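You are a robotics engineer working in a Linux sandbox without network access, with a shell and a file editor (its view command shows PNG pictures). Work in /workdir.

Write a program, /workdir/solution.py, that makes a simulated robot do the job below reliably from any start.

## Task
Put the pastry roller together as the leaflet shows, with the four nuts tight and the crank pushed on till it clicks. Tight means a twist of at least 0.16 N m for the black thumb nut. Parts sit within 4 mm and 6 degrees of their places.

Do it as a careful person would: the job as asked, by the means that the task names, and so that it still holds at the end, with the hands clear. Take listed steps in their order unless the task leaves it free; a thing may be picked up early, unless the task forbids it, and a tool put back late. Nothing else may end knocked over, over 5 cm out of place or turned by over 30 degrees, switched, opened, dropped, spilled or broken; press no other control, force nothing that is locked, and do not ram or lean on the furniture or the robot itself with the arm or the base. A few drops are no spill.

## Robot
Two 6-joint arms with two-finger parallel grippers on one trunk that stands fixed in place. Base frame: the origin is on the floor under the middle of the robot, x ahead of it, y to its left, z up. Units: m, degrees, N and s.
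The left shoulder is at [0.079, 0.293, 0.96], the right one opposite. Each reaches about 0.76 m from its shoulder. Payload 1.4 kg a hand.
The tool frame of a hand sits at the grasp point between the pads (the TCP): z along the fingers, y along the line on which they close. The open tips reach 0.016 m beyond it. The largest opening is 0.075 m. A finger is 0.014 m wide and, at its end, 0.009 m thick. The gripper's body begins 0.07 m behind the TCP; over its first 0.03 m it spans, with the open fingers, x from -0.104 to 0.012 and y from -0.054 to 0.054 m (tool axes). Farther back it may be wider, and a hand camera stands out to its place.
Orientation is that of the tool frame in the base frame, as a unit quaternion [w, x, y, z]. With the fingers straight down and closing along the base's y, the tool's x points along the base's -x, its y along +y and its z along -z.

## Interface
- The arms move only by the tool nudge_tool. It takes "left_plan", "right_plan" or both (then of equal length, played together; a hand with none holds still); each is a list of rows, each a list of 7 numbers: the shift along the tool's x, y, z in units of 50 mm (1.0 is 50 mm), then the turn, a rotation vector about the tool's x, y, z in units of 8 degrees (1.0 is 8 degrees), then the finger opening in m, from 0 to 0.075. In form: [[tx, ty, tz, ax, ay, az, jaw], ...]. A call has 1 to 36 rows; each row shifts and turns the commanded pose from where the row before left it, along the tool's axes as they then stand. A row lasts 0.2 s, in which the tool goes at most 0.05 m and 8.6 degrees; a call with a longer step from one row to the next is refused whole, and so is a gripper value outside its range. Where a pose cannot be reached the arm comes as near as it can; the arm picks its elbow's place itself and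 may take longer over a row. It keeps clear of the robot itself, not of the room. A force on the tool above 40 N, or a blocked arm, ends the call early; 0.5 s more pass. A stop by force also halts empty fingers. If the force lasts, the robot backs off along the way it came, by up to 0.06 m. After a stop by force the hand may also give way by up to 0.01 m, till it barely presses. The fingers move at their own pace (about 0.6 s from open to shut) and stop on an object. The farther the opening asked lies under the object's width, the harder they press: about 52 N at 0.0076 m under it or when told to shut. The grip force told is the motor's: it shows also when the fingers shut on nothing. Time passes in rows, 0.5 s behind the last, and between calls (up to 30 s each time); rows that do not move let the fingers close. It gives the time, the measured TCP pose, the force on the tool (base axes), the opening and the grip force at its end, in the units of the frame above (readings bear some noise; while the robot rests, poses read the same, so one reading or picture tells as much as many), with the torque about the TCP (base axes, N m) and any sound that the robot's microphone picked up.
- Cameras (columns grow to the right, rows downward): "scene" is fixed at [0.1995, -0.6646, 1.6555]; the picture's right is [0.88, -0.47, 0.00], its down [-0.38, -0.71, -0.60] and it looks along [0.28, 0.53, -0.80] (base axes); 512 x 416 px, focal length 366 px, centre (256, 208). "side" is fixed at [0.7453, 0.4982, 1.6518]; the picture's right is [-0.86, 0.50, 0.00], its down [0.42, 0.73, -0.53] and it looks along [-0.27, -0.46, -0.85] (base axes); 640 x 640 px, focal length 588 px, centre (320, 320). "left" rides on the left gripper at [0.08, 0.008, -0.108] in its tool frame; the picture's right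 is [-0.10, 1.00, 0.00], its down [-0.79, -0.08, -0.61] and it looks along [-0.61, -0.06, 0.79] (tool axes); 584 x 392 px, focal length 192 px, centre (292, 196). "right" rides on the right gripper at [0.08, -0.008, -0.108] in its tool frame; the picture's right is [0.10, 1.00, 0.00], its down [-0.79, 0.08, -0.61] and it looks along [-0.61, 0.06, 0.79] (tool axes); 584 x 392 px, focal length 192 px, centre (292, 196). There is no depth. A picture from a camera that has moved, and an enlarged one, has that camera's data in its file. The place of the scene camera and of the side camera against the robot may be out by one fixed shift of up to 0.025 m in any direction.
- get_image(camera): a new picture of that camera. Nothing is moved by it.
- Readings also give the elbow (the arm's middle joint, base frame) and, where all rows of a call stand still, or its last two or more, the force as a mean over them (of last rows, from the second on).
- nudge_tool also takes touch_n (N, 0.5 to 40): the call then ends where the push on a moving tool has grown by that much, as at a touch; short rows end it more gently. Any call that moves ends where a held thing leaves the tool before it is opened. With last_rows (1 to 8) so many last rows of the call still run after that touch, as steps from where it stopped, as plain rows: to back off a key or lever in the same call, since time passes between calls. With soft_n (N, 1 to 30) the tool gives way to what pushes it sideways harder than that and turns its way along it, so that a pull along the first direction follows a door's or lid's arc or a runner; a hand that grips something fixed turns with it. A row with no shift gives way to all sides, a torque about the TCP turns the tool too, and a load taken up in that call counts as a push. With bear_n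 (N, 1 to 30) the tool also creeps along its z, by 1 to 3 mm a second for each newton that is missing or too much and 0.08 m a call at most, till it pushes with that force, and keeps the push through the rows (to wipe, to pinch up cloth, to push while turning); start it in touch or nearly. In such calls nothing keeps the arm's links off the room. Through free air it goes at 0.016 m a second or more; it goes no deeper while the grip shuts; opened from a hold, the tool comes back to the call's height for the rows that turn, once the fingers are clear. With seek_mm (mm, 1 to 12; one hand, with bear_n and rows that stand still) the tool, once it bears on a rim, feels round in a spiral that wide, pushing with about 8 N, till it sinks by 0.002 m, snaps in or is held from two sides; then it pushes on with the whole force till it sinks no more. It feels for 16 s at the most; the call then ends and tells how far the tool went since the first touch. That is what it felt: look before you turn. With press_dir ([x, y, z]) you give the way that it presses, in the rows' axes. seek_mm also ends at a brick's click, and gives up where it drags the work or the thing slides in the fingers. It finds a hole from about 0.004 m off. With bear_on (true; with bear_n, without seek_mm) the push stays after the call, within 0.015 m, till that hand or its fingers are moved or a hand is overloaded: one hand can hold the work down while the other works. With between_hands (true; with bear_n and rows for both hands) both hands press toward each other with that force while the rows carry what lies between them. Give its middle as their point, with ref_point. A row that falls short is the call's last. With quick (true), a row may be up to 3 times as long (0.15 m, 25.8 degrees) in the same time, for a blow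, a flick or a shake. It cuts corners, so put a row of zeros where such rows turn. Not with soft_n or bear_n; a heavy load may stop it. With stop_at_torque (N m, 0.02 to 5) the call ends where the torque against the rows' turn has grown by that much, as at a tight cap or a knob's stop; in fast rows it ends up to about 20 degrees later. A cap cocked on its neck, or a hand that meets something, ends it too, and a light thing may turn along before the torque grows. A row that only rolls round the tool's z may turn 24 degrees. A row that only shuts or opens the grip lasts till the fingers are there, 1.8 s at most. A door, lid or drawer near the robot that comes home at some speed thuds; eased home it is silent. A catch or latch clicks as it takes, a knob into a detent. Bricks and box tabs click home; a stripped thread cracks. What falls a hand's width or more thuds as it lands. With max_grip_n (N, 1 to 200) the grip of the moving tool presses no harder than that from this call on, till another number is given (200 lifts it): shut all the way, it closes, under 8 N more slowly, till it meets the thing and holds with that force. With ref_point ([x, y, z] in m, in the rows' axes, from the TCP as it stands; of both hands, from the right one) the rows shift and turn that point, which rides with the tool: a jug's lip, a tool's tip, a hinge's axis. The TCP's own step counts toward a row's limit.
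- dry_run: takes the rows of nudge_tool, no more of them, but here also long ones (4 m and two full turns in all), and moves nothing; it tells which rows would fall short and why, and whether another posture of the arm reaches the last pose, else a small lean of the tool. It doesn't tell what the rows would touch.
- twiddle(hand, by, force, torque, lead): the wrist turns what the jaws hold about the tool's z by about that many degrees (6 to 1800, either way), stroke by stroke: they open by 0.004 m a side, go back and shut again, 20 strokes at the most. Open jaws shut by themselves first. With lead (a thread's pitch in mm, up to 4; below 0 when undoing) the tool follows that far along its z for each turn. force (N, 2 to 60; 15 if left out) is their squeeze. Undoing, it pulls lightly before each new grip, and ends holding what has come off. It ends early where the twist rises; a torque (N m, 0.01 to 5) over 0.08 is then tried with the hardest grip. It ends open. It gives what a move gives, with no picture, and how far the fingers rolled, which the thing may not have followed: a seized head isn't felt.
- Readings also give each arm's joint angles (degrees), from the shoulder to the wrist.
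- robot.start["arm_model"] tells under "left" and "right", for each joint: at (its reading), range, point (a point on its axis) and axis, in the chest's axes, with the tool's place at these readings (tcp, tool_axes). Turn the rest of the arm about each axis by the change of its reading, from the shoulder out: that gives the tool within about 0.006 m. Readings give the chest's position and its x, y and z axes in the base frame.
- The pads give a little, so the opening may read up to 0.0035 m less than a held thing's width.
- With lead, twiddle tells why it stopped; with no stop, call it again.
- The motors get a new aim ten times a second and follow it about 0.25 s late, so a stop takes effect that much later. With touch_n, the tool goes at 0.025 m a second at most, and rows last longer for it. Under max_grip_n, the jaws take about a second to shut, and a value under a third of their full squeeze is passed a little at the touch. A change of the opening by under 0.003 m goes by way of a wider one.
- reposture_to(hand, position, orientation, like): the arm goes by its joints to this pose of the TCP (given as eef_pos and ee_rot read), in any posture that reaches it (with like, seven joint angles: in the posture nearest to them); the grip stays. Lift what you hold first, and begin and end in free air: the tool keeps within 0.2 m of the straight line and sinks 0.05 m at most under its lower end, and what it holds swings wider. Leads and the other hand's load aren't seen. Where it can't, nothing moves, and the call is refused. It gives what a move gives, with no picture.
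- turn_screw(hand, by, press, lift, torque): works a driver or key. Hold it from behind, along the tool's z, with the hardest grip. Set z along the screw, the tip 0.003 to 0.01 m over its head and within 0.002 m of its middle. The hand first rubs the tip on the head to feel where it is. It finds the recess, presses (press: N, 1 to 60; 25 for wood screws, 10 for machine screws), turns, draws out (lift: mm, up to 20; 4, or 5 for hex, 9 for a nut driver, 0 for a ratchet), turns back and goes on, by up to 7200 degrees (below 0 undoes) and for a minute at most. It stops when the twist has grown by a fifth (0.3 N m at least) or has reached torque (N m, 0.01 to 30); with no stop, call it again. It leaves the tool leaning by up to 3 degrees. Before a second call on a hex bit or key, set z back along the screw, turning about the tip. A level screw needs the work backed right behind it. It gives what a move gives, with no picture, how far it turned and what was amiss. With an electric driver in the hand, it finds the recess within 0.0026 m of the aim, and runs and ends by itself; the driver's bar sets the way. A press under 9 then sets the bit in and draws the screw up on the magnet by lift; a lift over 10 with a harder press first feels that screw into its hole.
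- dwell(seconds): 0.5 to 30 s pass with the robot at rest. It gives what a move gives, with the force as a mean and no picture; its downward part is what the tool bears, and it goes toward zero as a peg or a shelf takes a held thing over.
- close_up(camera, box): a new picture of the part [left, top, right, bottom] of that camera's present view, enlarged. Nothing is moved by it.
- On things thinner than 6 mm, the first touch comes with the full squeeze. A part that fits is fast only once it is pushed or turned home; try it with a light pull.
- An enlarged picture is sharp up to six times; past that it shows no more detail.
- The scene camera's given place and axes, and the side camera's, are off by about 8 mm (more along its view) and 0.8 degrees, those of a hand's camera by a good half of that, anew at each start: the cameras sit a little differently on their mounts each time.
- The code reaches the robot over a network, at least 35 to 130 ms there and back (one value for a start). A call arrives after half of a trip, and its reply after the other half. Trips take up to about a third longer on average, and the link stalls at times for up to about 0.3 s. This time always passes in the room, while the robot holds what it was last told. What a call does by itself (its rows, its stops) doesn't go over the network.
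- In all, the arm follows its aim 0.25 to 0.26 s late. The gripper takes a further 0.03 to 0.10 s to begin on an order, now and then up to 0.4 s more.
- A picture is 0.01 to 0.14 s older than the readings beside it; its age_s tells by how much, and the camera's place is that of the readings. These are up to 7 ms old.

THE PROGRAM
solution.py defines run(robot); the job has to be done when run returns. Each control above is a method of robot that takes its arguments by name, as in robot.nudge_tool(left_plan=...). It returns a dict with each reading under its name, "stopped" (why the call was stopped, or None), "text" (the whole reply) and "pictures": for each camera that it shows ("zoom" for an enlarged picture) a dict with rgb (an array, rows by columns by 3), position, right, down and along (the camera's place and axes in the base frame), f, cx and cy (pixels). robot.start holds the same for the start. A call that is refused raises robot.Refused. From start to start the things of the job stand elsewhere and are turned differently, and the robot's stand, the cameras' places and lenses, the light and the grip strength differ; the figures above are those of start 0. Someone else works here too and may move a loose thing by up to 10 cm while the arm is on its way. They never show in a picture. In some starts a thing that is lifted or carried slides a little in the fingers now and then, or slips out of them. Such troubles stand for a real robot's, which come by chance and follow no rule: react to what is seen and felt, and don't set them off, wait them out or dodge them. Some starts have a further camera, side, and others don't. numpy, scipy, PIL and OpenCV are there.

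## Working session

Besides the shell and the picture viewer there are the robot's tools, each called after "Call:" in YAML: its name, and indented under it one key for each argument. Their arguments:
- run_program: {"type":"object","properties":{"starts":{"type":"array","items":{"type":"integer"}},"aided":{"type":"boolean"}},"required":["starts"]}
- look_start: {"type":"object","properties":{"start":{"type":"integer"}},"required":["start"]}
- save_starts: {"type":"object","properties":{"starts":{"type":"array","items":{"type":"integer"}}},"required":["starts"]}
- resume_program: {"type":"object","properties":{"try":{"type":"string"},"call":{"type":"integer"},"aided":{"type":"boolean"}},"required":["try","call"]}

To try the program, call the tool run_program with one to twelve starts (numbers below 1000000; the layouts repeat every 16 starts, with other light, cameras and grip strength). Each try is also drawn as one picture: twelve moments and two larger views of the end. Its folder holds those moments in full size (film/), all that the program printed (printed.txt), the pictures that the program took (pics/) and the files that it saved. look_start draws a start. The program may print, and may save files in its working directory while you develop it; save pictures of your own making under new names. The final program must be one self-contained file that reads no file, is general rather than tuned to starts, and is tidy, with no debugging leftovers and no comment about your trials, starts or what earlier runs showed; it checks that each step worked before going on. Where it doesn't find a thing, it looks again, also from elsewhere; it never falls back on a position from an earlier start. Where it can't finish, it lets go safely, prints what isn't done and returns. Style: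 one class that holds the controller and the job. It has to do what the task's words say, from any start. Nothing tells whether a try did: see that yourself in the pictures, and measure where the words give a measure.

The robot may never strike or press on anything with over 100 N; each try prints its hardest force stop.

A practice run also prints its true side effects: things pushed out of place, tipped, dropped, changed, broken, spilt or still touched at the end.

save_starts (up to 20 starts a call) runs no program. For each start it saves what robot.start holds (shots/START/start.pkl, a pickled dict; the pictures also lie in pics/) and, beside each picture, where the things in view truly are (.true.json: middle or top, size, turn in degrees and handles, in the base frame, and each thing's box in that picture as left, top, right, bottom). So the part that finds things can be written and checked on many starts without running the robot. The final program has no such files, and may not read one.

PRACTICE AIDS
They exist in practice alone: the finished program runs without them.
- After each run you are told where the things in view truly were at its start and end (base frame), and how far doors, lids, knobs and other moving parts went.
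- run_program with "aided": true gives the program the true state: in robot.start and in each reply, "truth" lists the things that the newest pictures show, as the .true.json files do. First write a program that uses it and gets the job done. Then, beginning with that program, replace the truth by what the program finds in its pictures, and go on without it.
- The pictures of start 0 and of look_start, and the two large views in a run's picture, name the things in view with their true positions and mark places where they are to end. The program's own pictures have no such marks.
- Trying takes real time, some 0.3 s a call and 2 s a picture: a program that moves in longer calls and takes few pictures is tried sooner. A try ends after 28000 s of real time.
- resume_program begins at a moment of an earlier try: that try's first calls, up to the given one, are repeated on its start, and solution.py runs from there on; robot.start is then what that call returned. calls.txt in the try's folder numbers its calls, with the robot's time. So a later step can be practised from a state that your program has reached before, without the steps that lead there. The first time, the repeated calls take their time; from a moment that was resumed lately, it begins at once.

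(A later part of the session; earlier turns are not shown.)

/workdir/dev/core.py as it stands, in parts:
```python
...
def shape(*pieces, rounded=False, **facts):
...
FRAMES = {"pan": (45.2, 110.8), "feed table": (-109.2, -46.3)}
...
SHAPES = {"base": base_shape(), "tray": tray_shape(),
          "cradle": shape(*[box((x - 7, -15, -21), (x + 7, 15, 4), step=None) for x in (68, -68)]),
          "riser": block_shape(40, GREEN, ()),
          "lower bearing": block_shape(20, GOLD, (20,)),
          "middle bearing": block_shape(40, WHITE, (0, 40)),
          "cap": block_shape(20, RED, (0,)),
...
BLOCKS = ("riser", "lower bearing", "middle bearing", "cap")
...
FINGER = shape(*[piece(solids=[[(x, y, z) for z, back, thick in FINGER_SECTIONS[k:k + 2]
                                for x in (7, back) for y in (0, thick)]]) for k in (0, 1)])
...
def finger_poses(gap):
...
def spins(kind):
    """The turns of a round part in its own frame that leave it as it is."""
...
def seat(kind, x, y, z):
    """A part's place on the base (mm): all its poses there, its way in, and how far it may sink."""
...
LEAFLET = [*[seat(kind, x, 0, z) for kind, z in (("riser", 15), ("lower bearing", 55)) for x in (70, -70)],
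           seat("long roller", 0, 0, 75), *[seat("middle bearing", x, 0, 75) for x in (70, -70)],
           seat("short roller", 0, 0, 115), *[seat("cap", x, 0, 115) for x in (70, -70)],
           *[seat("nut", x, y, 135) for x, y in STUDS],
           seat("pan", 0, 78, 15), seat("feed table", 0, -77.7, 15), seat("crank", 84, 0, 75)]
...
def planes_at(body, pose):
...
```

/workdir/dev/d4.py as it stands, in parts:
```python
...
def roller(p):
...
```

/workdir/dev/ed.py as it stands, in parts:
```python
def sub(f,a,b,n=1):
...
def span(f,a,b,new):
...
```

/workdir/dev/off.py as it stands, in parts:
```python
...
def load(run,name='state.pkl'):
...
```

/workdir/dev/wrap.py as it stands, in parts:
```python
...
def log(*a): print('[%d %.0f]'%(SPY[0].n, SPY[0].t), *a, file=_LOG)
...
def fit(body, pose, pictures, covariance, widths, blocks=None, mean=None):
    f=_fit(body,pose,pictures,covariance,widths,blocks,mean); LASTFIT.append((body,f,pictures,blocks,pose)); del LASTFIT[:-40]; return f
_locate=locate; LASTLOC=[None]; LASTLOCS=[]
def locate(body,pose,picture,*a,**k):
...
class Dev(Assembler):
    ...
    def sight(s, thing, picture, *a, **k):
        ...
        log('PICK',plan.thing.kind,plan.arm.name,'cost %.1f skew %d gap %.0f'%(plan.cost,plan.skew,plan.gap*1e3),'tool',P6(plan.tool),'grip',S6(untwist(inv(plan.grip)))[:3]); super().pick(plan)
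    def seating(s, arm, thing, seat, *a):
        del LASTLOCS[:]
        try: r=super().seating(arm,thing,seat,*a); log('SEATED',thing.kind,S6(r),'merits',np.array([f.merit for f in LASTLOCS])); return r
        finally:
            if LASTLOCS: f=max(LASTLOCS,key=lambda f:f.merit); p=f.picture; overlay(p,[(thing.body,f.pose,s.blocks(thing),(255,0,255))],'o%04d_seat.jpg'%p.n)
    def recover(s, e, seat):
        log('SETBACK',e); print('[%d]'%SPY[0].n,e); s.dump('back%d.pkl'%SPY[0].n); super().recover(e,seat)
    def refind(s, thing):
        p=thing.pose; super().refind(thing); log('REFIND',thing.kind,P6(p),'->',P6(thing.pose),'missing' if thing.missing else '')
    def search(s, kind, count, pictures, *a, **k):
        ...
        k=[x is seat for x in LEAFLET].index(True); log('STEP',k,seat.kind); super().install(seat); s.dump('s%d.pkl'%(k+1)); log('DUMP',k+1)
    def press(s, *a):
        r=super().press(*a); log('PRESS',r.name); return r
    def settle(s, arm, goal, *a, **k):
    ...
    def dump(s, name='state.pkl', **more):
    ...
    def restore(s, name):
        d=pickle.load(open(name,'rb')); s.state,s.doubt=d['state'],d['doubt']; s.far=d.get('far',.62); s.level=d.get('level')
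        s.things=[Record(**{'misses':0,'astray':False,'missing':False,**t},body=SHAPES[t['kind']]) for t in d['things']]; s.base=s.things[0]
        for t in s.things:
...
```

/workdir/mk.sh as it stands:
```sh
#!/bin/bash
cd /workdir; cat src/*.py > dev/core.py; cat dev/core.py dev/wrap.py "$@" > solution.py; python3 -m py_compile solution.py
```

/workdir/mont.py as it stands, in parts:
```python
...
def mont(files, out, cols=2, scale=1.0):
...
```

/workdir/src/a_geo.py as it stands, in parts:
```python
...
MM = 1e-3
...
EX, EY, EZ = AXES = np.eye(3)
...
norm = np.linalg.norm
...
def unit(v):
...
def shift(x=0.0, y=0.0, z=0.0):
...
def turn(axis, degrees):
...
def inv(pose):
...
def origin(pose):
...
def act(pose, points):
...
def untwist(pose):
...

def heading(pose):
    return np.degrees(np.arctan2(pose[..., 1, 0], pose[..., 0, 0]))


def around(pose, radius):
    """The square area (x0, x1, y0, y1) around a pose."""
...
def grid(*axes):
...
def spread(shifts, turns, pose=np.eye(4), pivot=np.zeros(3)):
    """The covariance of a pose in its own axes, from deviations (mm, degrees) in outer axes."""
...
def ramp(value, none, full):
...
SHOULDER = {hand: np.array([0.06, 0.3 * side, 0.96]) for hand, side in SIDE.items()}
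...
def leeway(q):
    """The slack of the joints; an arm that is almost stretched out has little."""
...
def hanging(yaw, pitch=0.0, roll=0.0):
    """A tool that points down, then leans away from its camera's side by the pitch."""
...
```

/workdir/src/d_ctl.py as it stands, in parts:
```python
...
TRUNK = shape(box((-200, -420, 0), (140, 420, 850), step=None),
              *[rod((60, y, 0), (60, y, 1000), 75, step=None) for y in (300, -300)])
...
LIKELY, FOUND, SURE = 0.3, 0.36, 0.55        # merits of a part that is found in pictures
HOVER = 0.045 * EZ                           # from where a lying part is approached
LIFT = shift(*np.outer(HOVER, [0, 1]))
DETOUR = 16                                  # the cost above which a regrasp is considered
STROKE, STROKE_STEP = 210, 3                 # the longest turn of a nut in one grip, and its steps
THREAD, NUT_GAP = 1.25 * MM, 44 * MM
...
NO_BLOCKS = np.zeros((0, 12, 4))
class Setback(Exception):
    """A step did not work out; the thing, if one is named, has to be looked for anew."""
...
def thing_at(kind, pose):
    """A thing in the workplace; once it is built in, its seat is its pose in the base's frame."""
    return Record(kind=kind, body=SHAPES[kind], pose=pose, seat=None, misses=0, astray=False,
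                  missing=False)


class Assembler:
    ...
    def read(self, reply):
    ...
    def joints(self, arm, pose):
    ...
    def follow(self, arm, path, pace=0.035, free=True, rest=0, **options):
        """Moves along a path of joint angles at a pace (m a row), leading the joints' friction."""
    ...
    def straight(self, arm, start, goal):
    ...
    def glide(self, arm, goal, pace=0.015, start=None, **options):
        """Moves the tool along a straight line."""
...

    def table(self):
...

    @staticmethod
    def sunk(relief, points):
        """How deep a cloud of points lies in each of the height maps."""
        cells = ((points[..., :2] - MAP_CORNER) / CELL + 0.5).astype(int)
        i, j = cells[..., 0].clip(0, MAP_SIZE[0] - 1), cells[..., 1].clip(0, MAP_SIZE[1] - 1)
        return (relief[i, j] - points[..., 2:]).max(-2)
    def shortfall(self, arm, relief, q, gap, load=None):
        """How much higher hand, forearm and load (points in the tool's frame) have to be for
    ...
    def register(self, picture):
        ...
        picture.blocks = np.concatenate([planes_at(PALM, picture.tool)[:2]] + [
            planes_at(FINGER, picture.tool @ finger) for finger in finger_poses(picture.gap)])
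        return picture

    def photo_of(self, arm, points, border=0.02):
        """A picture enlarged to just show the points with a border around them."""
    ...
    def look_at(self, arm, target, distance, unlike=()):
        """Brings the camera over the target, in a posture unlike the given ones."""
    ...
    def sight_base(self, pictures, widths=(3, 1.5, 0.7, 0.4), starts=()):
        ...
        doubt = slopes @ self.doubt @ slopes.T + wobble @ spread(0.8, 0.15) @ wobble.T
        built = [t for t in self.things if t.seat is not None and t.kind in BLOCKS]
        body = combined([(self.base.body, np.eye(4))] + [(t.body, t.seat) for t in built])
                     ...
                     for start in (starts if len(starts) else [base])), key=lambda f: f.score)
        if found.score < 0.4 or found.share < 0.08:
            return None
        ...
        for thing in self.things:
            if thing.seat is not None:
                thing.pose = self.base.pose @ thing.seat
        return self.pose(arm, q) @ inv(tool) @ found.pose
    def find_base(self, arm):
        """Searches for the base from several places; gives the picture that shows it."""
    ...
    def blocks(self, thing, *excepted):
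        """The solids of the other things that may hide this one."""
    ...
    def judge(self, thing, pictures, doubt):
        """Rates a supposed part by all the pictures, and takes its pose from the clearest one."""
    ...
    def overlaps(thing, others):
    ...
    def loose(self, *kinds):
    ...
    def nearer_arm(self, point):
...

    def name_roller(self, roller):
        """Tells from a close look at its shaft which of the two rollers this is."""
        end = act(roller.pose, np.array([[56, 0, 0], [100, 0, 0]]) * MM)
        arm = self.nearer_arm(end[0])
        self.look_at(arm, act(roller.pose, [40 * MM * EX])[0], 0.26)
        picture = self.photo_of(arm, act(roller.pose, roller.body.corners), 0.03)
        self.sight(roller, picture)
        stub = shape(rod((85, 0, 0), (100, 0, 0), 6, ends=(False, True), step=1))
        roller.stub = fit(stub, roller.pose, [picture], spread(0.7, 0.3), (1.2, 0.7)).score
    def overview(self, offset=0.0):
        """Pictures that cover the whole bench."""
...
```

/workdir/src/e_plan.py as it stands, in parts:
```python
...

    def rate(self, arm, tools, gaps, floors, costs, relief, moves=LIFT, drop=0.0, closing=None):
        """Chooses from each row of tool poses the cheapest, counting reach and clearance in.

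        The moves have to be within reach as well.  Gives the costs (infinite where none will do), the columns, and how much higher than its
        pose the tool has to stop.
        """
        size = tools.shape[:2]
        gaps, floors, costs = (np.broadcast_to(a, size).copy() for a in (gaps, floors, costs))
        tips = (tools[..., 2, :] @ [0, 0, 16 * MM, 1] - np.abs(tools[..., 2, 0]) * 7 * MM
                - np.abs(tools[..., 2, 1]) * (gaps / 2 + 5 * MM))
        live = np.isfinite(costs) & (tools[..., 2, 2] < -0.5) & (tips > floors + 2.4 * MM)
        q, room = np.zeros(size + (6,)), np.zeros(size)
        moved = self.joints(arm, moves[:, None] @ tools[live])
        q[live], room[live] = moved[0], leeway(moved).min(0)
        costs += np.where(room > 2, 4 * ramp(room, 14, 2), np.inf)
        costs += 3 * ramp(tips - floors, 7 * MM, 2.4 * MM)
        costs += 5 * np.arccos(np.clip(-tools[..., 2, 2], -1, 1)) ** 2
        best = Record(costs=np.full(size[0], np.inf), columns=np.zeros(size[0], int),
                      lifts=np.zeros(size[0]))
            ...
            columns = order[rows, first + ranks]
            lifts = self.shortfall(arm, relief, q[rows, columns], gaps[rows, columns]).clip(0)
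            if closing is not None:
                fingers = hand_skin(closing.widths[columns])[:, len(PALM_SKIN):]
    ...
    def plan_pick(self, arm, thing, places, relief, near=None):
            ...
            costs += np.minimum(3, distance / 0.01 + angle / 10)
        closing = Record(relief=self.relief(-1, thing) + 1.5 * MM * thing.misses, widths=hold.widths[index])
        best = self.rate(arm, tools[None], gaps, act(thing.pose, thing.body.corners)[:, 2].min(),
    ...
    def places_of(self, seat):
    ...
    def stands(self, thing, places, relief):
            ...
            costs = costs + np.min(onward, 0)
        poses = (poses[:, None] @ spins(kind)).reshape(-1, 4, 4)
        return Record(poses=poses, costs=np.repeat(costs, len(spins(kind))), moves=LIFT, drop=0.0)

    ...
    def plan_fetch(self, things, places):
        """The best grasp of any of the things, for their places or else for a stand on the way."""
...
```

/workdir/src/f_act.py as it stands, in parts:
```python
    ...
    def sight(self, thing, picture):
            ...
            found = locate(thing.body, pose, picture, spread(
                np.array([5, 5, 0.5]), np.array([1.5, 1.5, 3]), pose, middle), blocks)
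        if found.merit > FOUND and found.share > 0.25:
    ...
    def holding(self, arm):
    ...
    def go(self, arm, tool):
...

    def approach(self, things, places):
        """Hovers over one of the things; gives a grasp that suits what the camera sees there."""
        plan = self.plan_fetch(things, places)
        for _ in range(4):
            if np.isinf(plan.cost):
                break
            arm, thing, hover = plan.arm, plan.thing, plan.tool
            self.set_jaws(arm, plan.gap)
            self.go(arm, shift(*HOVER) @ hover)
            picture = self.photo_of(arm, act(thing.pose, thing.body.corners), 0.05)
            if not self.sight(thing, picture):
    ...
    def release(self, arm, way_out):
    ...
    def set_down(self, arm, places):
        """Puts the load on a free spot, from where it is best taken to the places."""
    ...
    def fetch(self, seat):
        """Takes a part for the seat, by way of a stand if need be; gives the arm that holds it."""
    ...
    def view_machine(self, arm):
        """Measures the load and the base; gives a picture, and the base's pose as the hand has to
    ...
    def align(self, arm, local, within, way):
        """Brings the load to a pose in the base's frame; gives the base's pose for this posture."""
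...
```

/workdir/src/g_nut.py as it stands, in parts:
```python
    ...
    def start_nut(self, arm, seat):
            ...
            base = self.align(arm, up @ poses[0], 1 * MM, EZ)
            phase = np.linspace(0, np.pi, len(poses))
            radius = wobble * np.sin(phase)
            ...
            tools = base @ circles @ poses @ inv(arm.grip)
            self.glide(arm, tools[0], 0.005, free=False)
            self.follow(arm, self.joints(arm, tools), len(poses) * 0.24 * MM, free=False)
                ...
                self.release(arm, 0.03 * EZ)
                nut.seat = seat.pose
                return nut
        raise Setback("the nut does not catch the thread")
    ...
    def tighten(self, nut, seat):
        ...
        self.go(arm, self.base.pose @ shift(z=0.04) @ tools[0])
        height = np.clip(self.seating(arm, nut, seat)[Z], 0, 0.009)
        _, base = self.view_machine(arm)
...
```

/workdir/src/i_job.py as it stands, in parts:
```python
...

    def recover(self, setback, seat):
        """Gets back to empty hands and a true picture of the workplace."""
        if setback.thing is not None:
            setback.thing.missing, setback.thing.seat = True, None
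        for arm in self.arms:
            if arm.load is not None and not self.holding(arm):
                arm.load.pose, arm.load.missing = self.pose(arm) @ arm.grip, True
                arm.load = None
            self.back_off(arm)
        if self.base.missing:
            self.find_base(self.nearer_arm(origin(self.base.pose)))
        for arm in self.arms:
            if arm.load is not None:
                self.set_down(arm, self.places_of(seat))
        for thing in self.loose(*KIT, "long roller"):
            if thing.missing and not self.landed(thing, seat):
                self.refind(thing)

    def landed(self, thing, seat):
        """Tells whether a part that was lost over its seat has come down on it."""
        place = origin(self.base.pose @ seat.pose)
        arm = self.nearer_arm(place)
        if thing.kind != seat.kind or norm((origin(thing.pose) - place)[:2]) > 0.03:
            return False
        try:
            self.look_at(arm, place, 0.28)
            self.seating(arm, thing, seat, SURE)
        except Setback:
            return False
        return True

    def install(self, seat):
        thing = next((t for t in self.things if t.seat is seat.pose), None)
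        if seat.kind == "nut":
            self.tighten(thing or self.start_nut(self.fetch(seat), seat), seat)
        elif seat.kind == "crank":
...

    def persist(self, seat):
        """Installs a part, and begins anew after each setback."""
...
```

```bash
cd /workdir && export OMP_NUM_THREADS=1 && python3 - <<'E'
import sys; sys.path[:0]=['dev']
from ed import *
D,P,F,J='src/d_ctl.py','src/e_plan.py','src/f_act.py','src/i_job.py'
sub(D,'''            planes_at(FINGER, picture.tool @ finger) for finger in finger_poses(picture.gap)])''',
'''            planes_at(FINGER, picture.tool @ finger) for finger in finger_poses(picture.gap)]
            + [TRUNK.planes[:1]])''')
sub(D,'''    """A thing in the workplace; once it is built in, its seat is its pose in the base's frame."""
    return Record(kind=kind, body=SHAPES[kind], pose=pose, seat=None, misses=0, astray=False,
                  missing=False)''','''    """A thing in the workplace.

    Once it is built in, its seat is its pose in the base's frame; it is home when that is checked.
    """
    return Record(kind=kind, body=SHAPES[kind], pose=pose, seat=None, home=False, misses=0,
                  astray=False, missing=False)''')
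sub(D,'if t.seat is not None and t.kind in BLOCKS]','if t.home and t.kind in BLOCKS]')
sub(D,'found.score < 0.4 or found.share < 0.08','found.score < 0.3 or found.share < 0.08')
sub(D,'''            if thing.seat is not None:
                thing.pose = self.base.pose @ thing.seat''','''            if thing.home:
                thing.pose = self.base.pose @ thing.seat''')
span(D,'    def name_roller','        stub = shape','''    def name_roller(self, roller):
        """Tells from a close look which way round a roller lies, and how long its shaft is."""
        arm = self.nearer_arm(origin(roller.pose))
        self.look_at(arm, origin(roller.pose), 0.27)
        picture = self.photo_of(arm, act(roller.pose, roller.body.corners), 0.03)
        roller.pose = max((locate(roller.body, pose, picture, spread(np.array([7, 5, 3]), 2), NO_BLOCKS)
                           for pose in roller.pose @ turn(Z, [0, 180])), key=lambda f: f.merit).pose
''')
span(D,'\n    def refind',None,'''    def refind(self, thing, guesses=()):
        """Looks for a part that was moved or dropped: at some guesses, around its last place, and
        then everywhere."""
        self.things = [t for t in self.things if t is not thing]
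        spot, pictures = np.r_[origin(thing.pose)[:2], self.table() + 0.03], []
        arm = self.nearer_arm(spot)
        for _ in range(3):
            if self.look_at(arm, spot, 0.33, [picture.q for picture in pictures]):
                pictures.append(self.photo_of(arm, spot[None], 0.14))
        found = [self.judge(thing_at(thing.kind, pose), pictures, (6, 5))
                 for pose in (thing.pose, *guesses)]
        found = [t for t in found if t.merit > FOUND and not self.overlaps(t, self.things)]
        found += self.search(thing.kind, 1, pictures, around(thing.pose, 0.2), astray=True)
        for offset in (0, 0.09):
            if all(t.merit < FOUND + 0.1 for t in found):
                pictures += self.overview(offset)
                found += self.search(thing.kind, 1, pictures, astray=True)
        self.things.append(thing)
        if found:
            best = max(found, key=lambda t: t.merit)
            thing.pose = fit(thing.body, best.pose, pictures, spread(8, 6), (4, 2.5, 1.5),
                             self.blocks(best, thing)).pose
            thing.missing, thing.astray = False, True
''')
# planner: the finger tips may ask for a lift as well
span(P,'    def rate(','        best = Record','''    def rate(self, arm, tools, gaps, floors, costs, relief, moves=LIFT, drop=0.0, closing=None):
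        """Chooses from each row of tool poses the cheapest, counting reach and clearance in.

        The moves have to be within reach as well.  Gives the costs (infinite where none will do),
        the columns, and how much higher than its pose the tool has to stop (up to the drop).
        """
        size = tools.shape[:2]
        gaps, floors, costs = (np.broadcast_to(a, size).copy() for a in (gaps, floors, costs))
        tips = (tools[..., 2, :] @ [0, 0, 16 * MM, 1] - np.abs(tools[..., 2, 0]) * 7 * MM
                - np.abs(tools[..., 2, 1]) * (gaps / 2 + 5 * MM)) - floors - 2.4 * MM
        live = np.nonzero(np.isfinite(costs) & (tools[..., 2, 2] < -0.5) & (tips > -drop))
        q, room = np.zeros(size + (6,)), np.zeros(size)
        for part in zip(*(np.array_split(index, 1 + len(index) // 20000) for index in live)):
            moved = self.joints(arm, moves[:, None] @ tools[part])
            q[part], room[part] = moved[0], leeway(moved).min(0)
        costs += np.where(room > 2, 4 * ramp(room, 14, 2), np.inf) + 3 * ramp(tips, 4.6 * MM, 0)
        costs += 5 * np.arccos(np.clip(-tools[..., 2, 2], -1, 1)) ** 2
''')
sub(P,'''            lifts = self.shortfall(arm, relief, q[rows, columns], gaps[rows, columns]).clip(0)
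''','''            lifts = np.maximum(self.shortfall(arm, relief, q[rows, columns], gaps[rows, columns]),
                               -tips[rows, columns, None]).clip(0)
''')
sub(P,'1.5 * MM * thing.misses','2.5 * MM * thing.misses')
sub(P,'''        poses = (poses[:, None] @ spins(kind)).reshape(-1, 4, 4)
        return Record(poses=poses, costs=np.repeat(costs, len(spins(kind))), moves=LIFT, drop=0.0)''',
'''        best = np.argsort(costs)[:len(costs) // (2 if len(spins(kind)) > 1 else 1)]
        poses = (poses[best, None] @ spins(kind)).reshape(-1, 4, 4)
        return Record(poses=poses, costs=np.repeat(costs[best], len(spins(kind))), moves=LIFT,
                      drop=8 * MM)''')
sub(F,'np.array([5, 5, 0.5])','np.array([5, 5, 2])')
span(F,'    def press(',None,'''    def fingertips(self, thing, point, moves=LIFT):
        """The arm and the pose with which shut fingers best touch a thing at a point."""
        yaw, pitch, roll = grid(np.arange(-180, 180, 15), np.arange(-45, 46, 7.5), np.arange(-48, 49, 8))
        tools = shift(*point) @ hanging(yaw, pitch, roll) @ shift(z=-17 * MM)
        relief, plans = self.relief(-1, thing), []
        for arm in self.arms:
            effort = np.abs(self.joints(arm, tools) - arm.q).max(1) / 20 + np.abs(roll) / 10
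            plans.append((self.rate(arm, tools[None], 0, self.table(), effort, relief, moves), arm))
        best, arm = min(plans, key=lambda plan: plan[0].costs[0])
        if np.isinf(best.costs[0]):
            raise Setback(f"the {thing.kind} is out of reach")
        self.set_jaws(arm, 0)
        return arm, tools[best.columns[0]]

    def press(self, thing, local):
        """Pushes down on a part with shut fingers, as far as a point in the base's frame."""
        arm, tool = self.fingertips(thing, act(self.base.pose, [local])[0])
        above, below = shift(z=np.array([0.04, -0.012])) @ inv(self.base.pose) @ tool
        self.go(arm, self.base.pose @ above)
        _, base = self.view_machine(arm)
        self.settle(arm, base @ above, 1.5 * MM, EZ)
        self.glide(arm, base @ below, 0.01, free=False, rest=1)
        self.glide(arm, base @ above, start=base @ below)
        self.set_jaws(arm, 0.05)

    def drag(self, thing):
        """Draws a part that lies too far for a grasp nearer, with shut fingers on top of it."""
        points = act(thing.pose, thing.body.skin)
        top = points[points[:, 2] > points[:, 2].max() - 1.5 * MM]
        spot = act(inv(thing.pose), [top[norm(top - top.mean(0), axis=1).argmin()]])
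        arm, tool = self.fingertips(thing, act(thing.pose, spot)[0])
        self.go(arm, shift(*HOVER) @ tool)
        before = act(thing.pose, spot)[0]
        self.sight(thing, self.photo_of(arm, points, 0.05))
        tool = shift(*act(thing.pose, spot)[0] - before) @ tool
        pull = shift(*0.07 * unit((SHOULDER[arm.name] - origin(tool)) * [1, 1, 0]))
        self.glide(arm, shift(z=0.015) @ tool)
        self.settle(arm, shift(z=0.01) @ tool, 2 * MM, tries=2)
        tools = shift(z=np.array([0.01, -0.006, -0.006, 0.04])) @ [tool, tool, pull @ tool, pull @ tool]
        self.follow(arm, np.concatenate([self.straight(arm, *leg) for leg in zip(tools, tools[1:])]), 0.008)
        self.set_jaws(arm, 0.05)
        thing.pose = pull @ thing.pose
        self.refind(thing)

    def onlooker(self, point):
        """An arm whose camera has a point of the machine in view."""
        arm = min(self.arms, key=lambda arm: norm(origin(self.pose(arm)) - point))
        if norm(origin(self.pose(arm)) - point) > 0.18:
            arm = self.nearer_arm(point)
            self.look_at(arm, point, 0.28)
        return arm

    def seating(self, thing, seat):
        """Finds a part on the base, at its seat or stuck above it; gives its offset from there."""
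        picture, base = self.view_machine(self.onlooker(origin(self.base.pose @ seat.pose)))
        pose, fits = base @ seat.pose, []
        for height in np.arange(0, seat.rise + 3 * MM, 6 * MM):
            fits.append(locate(thing.body, shift(z=height) @ pose, picture, spread(1.5, 1.5),
                               self.blocks(thing)))
        best = max(fits, key=lambda found: found.merit + 0.12 * (found is fits[0]))
        if best.merit < FOUND:
            raise Setback(f"the {thing.kind} is not on the base", thing)
        thing.pose = self.base.pose @ inv(base) @ best.pose
        return untwist(inv(pose) @ best.pose)

    def insert(self, arm, seat):
        """Lowers the load to its seat and lets go; if it lands on an edge, again with a wobble."""
        thing = arm.load
        above, local = self.hover_over(arm, seat)
        if "roller" in seat.kind:
            above = shift(z=0.026) @ local
        depth = min(0.026 - 0.004 * (seat.kind in BLOCKS), origin(above - local)[Z])
        for wobble in np.array([0, 2, 3, 4, 5]) * MM:
            base = self.align(arm, above, (1.7 if seat.kind in FRAMES else 1) * MM, seat.way_in)
            tools = base @ spiral(wobble, depth, 40) @ above @ inv(arm.grip)
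            self.follow(arm, np.r_[[arm.q], self.joints(arm, tools[3:])], 0.003 if wobble else 0.006,
                        free=False)
            if origin(self.pose(arm) - tools[-1])[Z] < 5 * MM:
                break
            self.glide(arm, tools[0], start=tools[-1])
        else:
            raise Setback(f"the {seat.kind} does not go in")
        self.glide(arm, base @ local @ inv(arm.grip), 0.012, start=tools[-1], free=False)
        self.release(arm, seat.way_in - origin(local - seat.pose))
        return thing

    def confirm(self, thing, seat):
        """Makes sure that a part sits at its place; a block that sticks is pressed home."""
        for _ in range(4):
            offset = self.seating(thing, seat)
            if seat.kind not in BLOCKS or offset[Z] < 3.5 * MM:
                break
            self.press(thing, origin(seat.pose) + thing.body.corners[:, Z].max() * EZ)
        if norm(offset[:3]) > 3.8 * MM or norm(offset[4:]) > 5:
            raise Setback(f"the {thing.kind} does not sit at its place", thing)
''')
sub(F,'''        plan = self.plan_fetch(things, places)
        for _ in range(4):
            if np.isinf(plan.cost):
                break
''','''        plan = self.plan_fetch(things, places)
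        for _ in range(4):
            if plan.cost > STRAIN and self.is_far(things[0]):
                self.drag(things[0])
                plan = self.plan_fetch(things, places)
            if np.isinf(plan.cost):
                break
''')
sub(F,'''    def approach(self''','''    @staticmethod
    def is_far(thing):
        return min(norm((origin(thing.pose) - shoulder)[:2]) for shoulder in SHOULDER.values()) > 0.6

    def approach(self''')
sub(D,'STROKE, STROKE_STEP =','STRAIN = 30                                  # the cost above which a far part is drawn nearer\nSTROKE, STROKE_STEP =')
sub('src/a_geo.py','def heading(','''def spiral(width, depth, count):
    """Shifts that sink by the depth while they circle out to the width and back, three times."""
    phase = np.linspace(0, np.pi, count)
    radius = width * np.sin(phase)
    return shift(radius * np.cos(6 * phase), radius * np.sin(6 * phase), -depth * phase / np.pi)


def heading(''')
G='src/g_nut.py'
span(G,'            phase = np','            self.glide(arm, tools[0]','''            tools = base @ shift(z=2 * MM) @ spiral(wobble, 0, len(poses)) @ poses @ inv(arm.grip)
''')
sub(G,'''                nut.seat = seat.pose
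''','')
sub(G,'self.seating(arm, nut, seat)','self.seating(nut, seat)',0)
span(J,'    def recover','    def persist','''    def recover(self, setback, seat):
        """Gets back to empty hands and a true picture of the workplace."""
        if setback.thing is not None:
            setback.thing.missing, setback.thing.seat = True, None
        for arm in self.arms:
            if arm.load is not None and not self.holding(arm):
                arm.load.pose, arm.load.missing = self.pose(arm) @ arm.grip, True
                arm.load = None
            self.back_off(arm)
        if self.base.missing:
            self.find_base(self.nearer_arm(origin(self.base.pose)))
        for arm in self.arms:
            if arm.load is not None:
                self.set_down(arm, self.places_of(seat))
        place = self.base.pose @ seat.pose
        for thing in self.loose(seat.kind):
            if thing.missing:
                self.refind(thing, shift(z=np.arange(0, seat.rise + 3 * MM, 10 * MM)) @ place)
                offset = np.abs(origin(inv(place) @ thing.pose))
                if seat.kind in BLOCKS and offset[:2].max() < 5 * MM or offset.max() < 3 * MM:
                    thing.seat = seat.pose

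    def install(self, seat):
        """Puts a part on the machine, unless it is there already, and makes it fast."""
        begin, finish = {"nut": (self.start_nut, self.tighten),
                         "crank": (self.start_crank, self.click_crank)}.get(
                             seat.kind, (self.insert, self.confirm))
        thing = next((t for t in self.things if t.seat is seat.pose), None)
        if thing is None:
            thing = begin(self.fetch(seat), seat)
            thing.seat = seat.pose
        finish(thing, seat)
        thing.home, thing.pose = True, self.base.pose @ thing.seat

''')
open('/workdir/src/h_crank.py','w').write('''
    # ----------------------------------------------------------------------------------- crank

    def start_crank(self, arm, seat):
        pass

    def click_crank(self, crank, seat):
        pass
''')
W='dev/wrap.py'
sub(W,"def seating(s, arm, thing, seat, *a):","def seating(s, thing, seat, *a):")
sub(W,"super().seating(arm,thing,seat,*a)","super().seating(thing,seat,*a)")
sub(W,"""    def refind(s, thing):
        p=thing.pose; super().refind(thing);""","""    def drag(s, thing):
        log('DRAG',thing.kind); super().drag(thing)
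    def set_jaws(s, arm, opening, **k):
        r=super().set_jaws(arm,opening,**k)
        if opening==0: log('  shut %.1f'%(arm.gap*1e3))
        return r
    def refind(s, thing, *a):
        p=thing.pose; super().refind(thing,*a);""")
sub(W,"r=super().press(*a); log('PRESS',r.name); return r","log('PRESS'); super().press(*a)")
sub(W,"{'misses':0,","{'home':t['seat'] is not None,'misses':0,")
sub('dev/off.py',"{'misses':0,","{'home':t['seat'] is not None,'misses':0,")
sub(W,"del LASTFIT[:-40]","del LASTFIT[:-18]")
E
cat > dev/c1.py <<'E'
def run(robot):
    a=Dev(robot); a.restore('/workdir/runs/032_start19/s16.pkl'); a.read(robot.start)
    try:
        st=LEAFLET[-1]; arm=a.fetch(st); above,local=a.hover_over(arm,st); base=a.align(arm,above,1*MM,EX); a.dump('crank.pkl',above=above,local=local); log('DUMP crank')
    except Exception: print(traceback.format_exc()[-300:]); a.dump()
E
./mk.sh dev/c1.py; python3 dev/sh.py 032_start19 726 746 750
```

```text
(no output)
```

View /workdir/v/a.png

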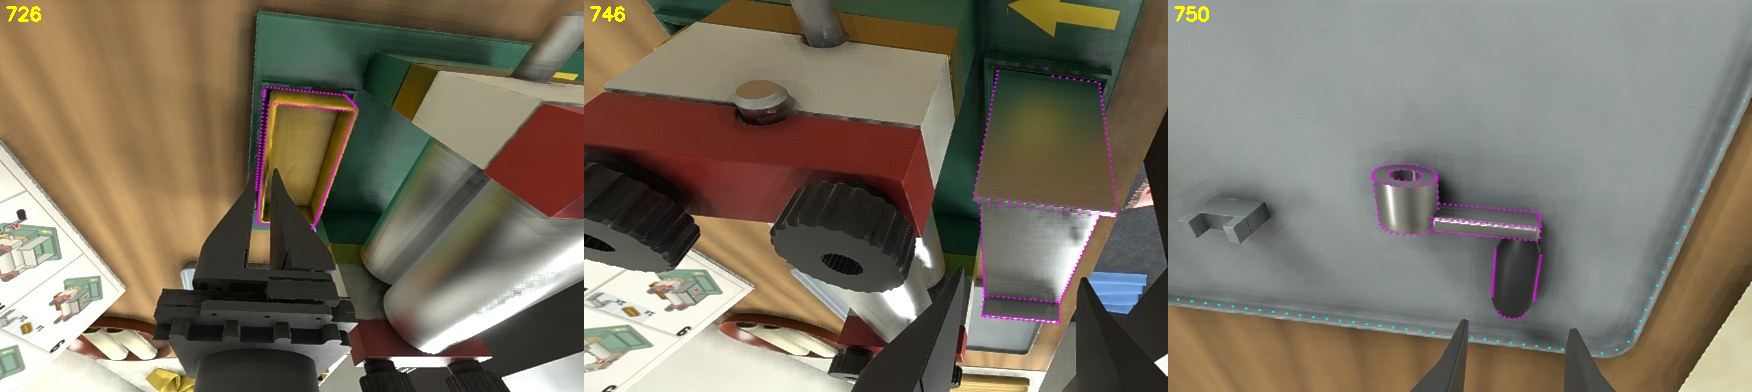

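Call:
resume_program:
  try: "032_start19"
  call: 746

```text
start 19: the program ran to its end; ended at 1366 s after 3 calls; force stops 0; side effects: none; picture: runs/033_start19/film.png
truly, at the start (base frame, m): pastry roller base middle [0.352, -0.164, 0.812], turned -93.0 degrees; riser block middle [0.397, 0.264, 0.764], turned 96.0 degrees; riser block middle [0.387, 0.063, 0.764], turned -94.0 degrees; lower bearing middle [0.349, 0.167, 0.754], turned 174.0 degrees; lower bearing middle [0.507, 0.365, 0.75], turned 137.0 degrees; middle bearing middle [0.597, -0.067, 0.76], turned -24.0 degrees; middle bearing middle [0.414, 0.167, 0.764], turned 99.0 degrees; bearing cap middle [0.493, 0.12, 0.754], turned 160.0 degrees; bearing cap middle [0.548, -0.218, 0.75], turned 175.0 degrees; long drive roller middle [0.286, -0.467, 0.767], turned 180.0 degrees; short top roller middle [0.361, -0.458, 0.767], turned 180.0 degrees; feed table middle [0.554, -0.425, 0.789], turned 2.0 degrees; flour pan middle [0.44, -0.405, 0.757], turned -90.0 degrees; black thumb nut middle [0.488, 0.261, 0.753], turned -9.0 degrees; black thumb nut middle [0.266, 0.201, 0.753], turned 145.0 degrees; black thumb nut middle [0.625, 0.1, 0.749], turned 77.0 degrees
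truly, at the end (base frame, m): pastry roller base middle [0.352, -0.164, 0.812], turned -93.0 degrees; riser block middle [0.356, -0.094, 0.776], turned 86.0 degrees; riser block middle [0.348, -0.234, 0.776], turned -94.0 degrees; lower bearing middle [0.348, -0.233, 0.806], turned 87.0 degrees; lower bearing middle [0.356, -0.094, 0.806], turned 85.0 degrees; middle bearing middle [0.348, -0.234, 0.836], turned -94.0 degrees; middle bearing middle [0.242, -0.012, 0.751], turned -21.0 degrees; bearing cap middle [0.356, -0.094, 0.864], turned 87.0 degrees; bearing cap middle [0.348, -0.233, 0.866], turned -94.0 degrees; long drive roller middle [0.351, -0.167, 0.816], turned 177.0 degrees; short top roller middle [0.352, -0.157, 0.855], turned -179.0 degrees; feed table middle [0.554, -0.425, 0.789], turned 2.0 degrees; flour pan middle [0.44, -0.405, 0.757], turned -90.0 degrees; black thumb nut middle [0.488, 0.261, 0.753], turned -9.0 degrees; black thumb nut middle [0.32, 0.087, 0.753], turned 175.0 degrees; black thumb nut middle [0.349, 0.107, 0.753], turned 90.0 degrees
_of(seat))
  File "solution.py", line 1552, in approach
    self.go(arm, shift(*HOVER) @ hover)
    ~~~~~~~^^^^^^^^^^^^^^^^^^^^^^^^^^^^
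  File "solution.py", line 1535, in go
    raise Setback("the arm did not get to where it had to go")
<run_path>.Setback: the arm did not get to where it had to go
```

```bash
cd /workdir; cut -c1-170 runs/033_start19/log.txt
```

```text
[3 1366]    NOTE right hand out of reach, approached as far as the arm can row 3 (row 3: joint 6 at its end (1 is at the shoulder); short by 0.013 m and 1.0 degrees)
[3 1366] drive failed right [ 25.7  31.7  51.2  84.1 -11.4 117.3] [-30.68  68.45  35.66  73.78   9.33  56.21]
```

```bash
cd /workdir && ls runs/023_start28/*.pkl; head -8 dev/r8.py | cut -c1-220; cat > dev/c1.py <<'E'
def run(robot):
    a=Dev(robot); a.restore('/workdir/runs/023_start28/nut.pkl'); a.read(robot.start)
    try:
        for arm in a.arms:
            if arm.load is not None: a.set_down(arm,a.places_of(LEAFLET[10]))
        st=LEAFLET[-1]; arm=a.fetch(st); above,local=a.hover_over(arm,st); base=a.align(arm,above,1*MM,EX); a.dump('crank.pkl',above=above,local=local); log('DUMP crank')
    except Exception: print(traceback.format_exc()[-300:]); a.dump()
E
./mk.sh dev/c1.py
```

```text
runs/023_start28/nut.pkl
runs/023_start28/s0.pkl
runs/023_start28/s1.pkl
runs/023_start28/s10.pkl
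runs/023_start28/s2.pkl
runs/023_start28/s3.pkl
runs/023_start28/s4.pkl
runs/023_start28/s5.pkl
runs/023_start28/s6.pkl
runs/023_start28/s7.pkl
runs/023_start28/s8.pkl
runs/023_start28/s9.pkl
def run(robot):
    a=Dev(robot); d=a.restore('/workdir/runs/023_start28/nut.pkl'); a.read(robot.start); local=d['local']
    arm=[x for x in a.arms if x.load is not None][0]
    arm.grip=shift(.004,0,-.008)@arm.grip
    try:
        a.inspect(arm); log('grip',origin(arm.grip)*1e3)
        _,base=a.view_machine(arm)
        at=lambda: S6(untwist(inv(local)@inv(base)@a.pose(arm)@arm.grip))
```

Call:
resume_program:
  try: "023_start28"
  call: 311

```text
start 28: the program ran to its end; ended at 563 s after 41 calls; force stops 0; side effects: pr crank is still touched; picture: runs/034_start28/film.png
truly, at the start (base frame, m): pastry roller base middle [0.314, -0.067, 0.812], turned 80.0 degrees; riser block middle [0.341, 0.169, 0.764], turned 53.0 degrees; riser block middle [0.235, 0.353, 0.764], turned -105.0 degrees; lower bearing middle [0.34, 0.235, 0.754], turned -90.0 degrees; lower bearing middle [0.206, 0.097, 0.75], turned -121.0 degrees; middle bearing middle [0.246, 0.163, 0.764], turned 73.0 degrees; middle bearing middle [0.308, 0.493, 0.76], turned -109.0 degrees; bearing cap middle [0.454, 0.384, 0.754], turned -89.0 degrees; bearing cap middle [0.541, -0.02, 0.75], turned 15.0 degrees; long drive roller middle [0.236, -0.367, 0.767], turned 180.0 degrees; short top roller middle [0.311, -0.358, 0.767], turned 180.0 degrees; feed table middle [0.508, -0.275, 0.789], turned 3.0 degrees; flour pan middle [0.39, -0.305, 0.757], turned -90.0 degrees; black thumb nut middle [0.435, 0.337, 0.753], turned -102.0 degrees; black thumb nut middle [0.282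, 0.292, 0.753], turned -168.0 degrees; black thumb nut middle [0.224, 0.423, 0.749], turned 77.0 degrees
truly, at the end (base frame, m): pastry roller base middle [0.314, -0.067, 0.812], turned 80.0 degrees; riser block middle [0.325, 0.001, 0.776], turned 80.0 degrees; riser block middle [0.302, -0.137, 0.776], turned -100.0 degrees; lower bearing middle [0.326, 0.001, 0.806], turned -99.0 degrees; lower bearing middle [0.301, -0.136, 0.806], turned -100.0 degrees; middle bearing middle [0.286, 0.203, 0.764], turned 86.0 degrees; middle bearing middle [0.326, 0.002, 0.836], turned -100.0 degrees; bearing cap middle [0.326, 0.001, 0.866], turned -100.0 degrees; bearing cap middle [0.302, -0.136, 0.864], turned 80.0 degrees; long drive roller middle [0.314, -0.067, 0.816], turned -10.0 degrees; short top roller middle [0.314, -0.073, 0.855], turned -6.0 degrees; feed table middle [0.508, -0.275, 0.789], turned 3.0 degrees; flour pan middle [0.39, -0.305, 0.757], turned -90.0 degrees; black thumb nut middle [0.435, 0.337, 0.753], turned -102.0 degrees; black thumb nut middle [0.282, 0.292, 0.753], turned -168.0 degrees; black thumb nut middle [0.224, 0.423, 0.749], turned 77.0 degrees
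```

```bash
cd /workdir; cut -c1-170 runs/034_start28/log.txt
```

```text
[5 522] sight nut pic 5 merit 0.60 score 0.67 share 1.00 moved [-6.4  3.   0.9 -0.2  0.1  0. ] 
[9 531] sight crank pic 9 merit 0.56 score 0.56 share 1.00 moved [ 3.  -2.6 -0.2 -1.  -1.3 -0.4] 
[9 531] sight pan pic 9 merit 0.50 score 0.77 share 0.24 moved [ 0.3 -0.7 -0.5  0.2 -0.5  0.3] FAILED
[9 531] PICK crank right cost 5.5 skew 0 gap 42 tool [ 451.7 -440.   766.9   91.7  168.6] grip [42.8 50.  10.9]
[12 535]   settle 1 [ 0.1  0.9 -1.4  0.2  0.1 -0. ] -> [-1.8  0.2 -1.7 -0.6 -0.1 -0.1]
[13 536]   shut 20.9
[15 537] inspect crank pic 15 merit 0.56 score 0.59 share 0.86 gap 20.9 moved [ 0.   0.1  0.6  0.6 -0.3 -0.4] 
[18 547] inspect crank pic 18 merit 0.70 score 0.70 share 0.92 gap 20.9 moved [-0.5 -0.3 -0.2 -0.6  0.5  0.4] 
[19 547] base right pic 19 score 0.78 share 0.11 innov [-1.1  0.3  0.5  0.  -0.  -0. ] -> [312.4  -61.3  739.44  80.91] 
[23 551]   settle 4 [-2.6  1.7 -8.  -0.2  0.6  0.3] -> [-1.8 -1.  -1.8  0.4 -0.5 -0. ]
[24 551] inspect crank pic 24 merit 0.68 score 0.68 share 0.92 gap 20.9 moved [ 0.  -0.  -0.  -0.1 -0.1 -0. ] 
[25 551] base right pic 25 score 0.80 share 0.12 innov [-0.4  0.6  0.8  0.   0.  -0. ] -> [312.4  -61.34 739.5   80.93] 
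[29 555]   settle 4 [-1.4 -1.5 -1.5  0.3 -0.6 -0. ] -> [ 0.  -0.7 -1.   0.  -0.1  0.1]
[30 555] inspect crank pic 30 merit 0.67 score 0.68 share 0.92 gap 20.9 moved [ 0.  0. -0. -0. -0. -0.] 
[31 555] base right pic 31 score 0.77 share 0.12 innov [-0.8  0.4  0.3  0.   0.  -0. ] -> [312.42 -61.46 739.56  80.94] 
[35 559]   settle 4 [-0.5 -0.6 -1.2 -0.  -0.1  0.1] -> [-0.5 -1.6  1.3  0.  -0.2  0.1]
[36 559] inspect crank pic 36 merit 0.67 score 0.68 share 0.92 gap 20.9 moved [-0.  -0.   0.1  0.  -0.   0. ] 
[37 559] base right pic 37 score 0.78 share 0.12 innov [-0.4 -0.6  0.5  0.  -0.  -0. ] -> [312.51 -61.56 739.56  80.91] 
[41 563]   settle 4 [-0.3 -0.8  1.6  0.  -0.2  0.1] -> [-1.6 -1.2 -0.7  0.1 -0.4 -0. ]
[41 563] DUMP crank
```

```bash
cd /workdir && python3 - <<'E'
import sys,glob,cv2; sys.path.insert(0,'.')
from mont import mont
fs=sorted(glob.glob('runs/034_start28/pics/*.png'))[-2:]
mont([cv2.imread('runs/034_start28/o0036_hand.jpg'),cv2.imread(fs[-1]),cv2.resize(cv2.imread(sorted(glob.glob('runs/034_start28/film/*'))[-1]),(584,392))],'v/a.png',3,1)
E
ls runs/034_start28/film; grep -h "truly, at the end" -A0 runs/023_start28/*.txt runs/029_start28/*.txt | head -2 | cut -c1-600
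```

```text
00_512s.png
01_512s.png
02_512s.png
03_546s.png
04_546s.png
05_546s.png
06_546s.png
07_546s.png
08_546s.png
09_563s.png
10_563s.png
11_563s.png
```

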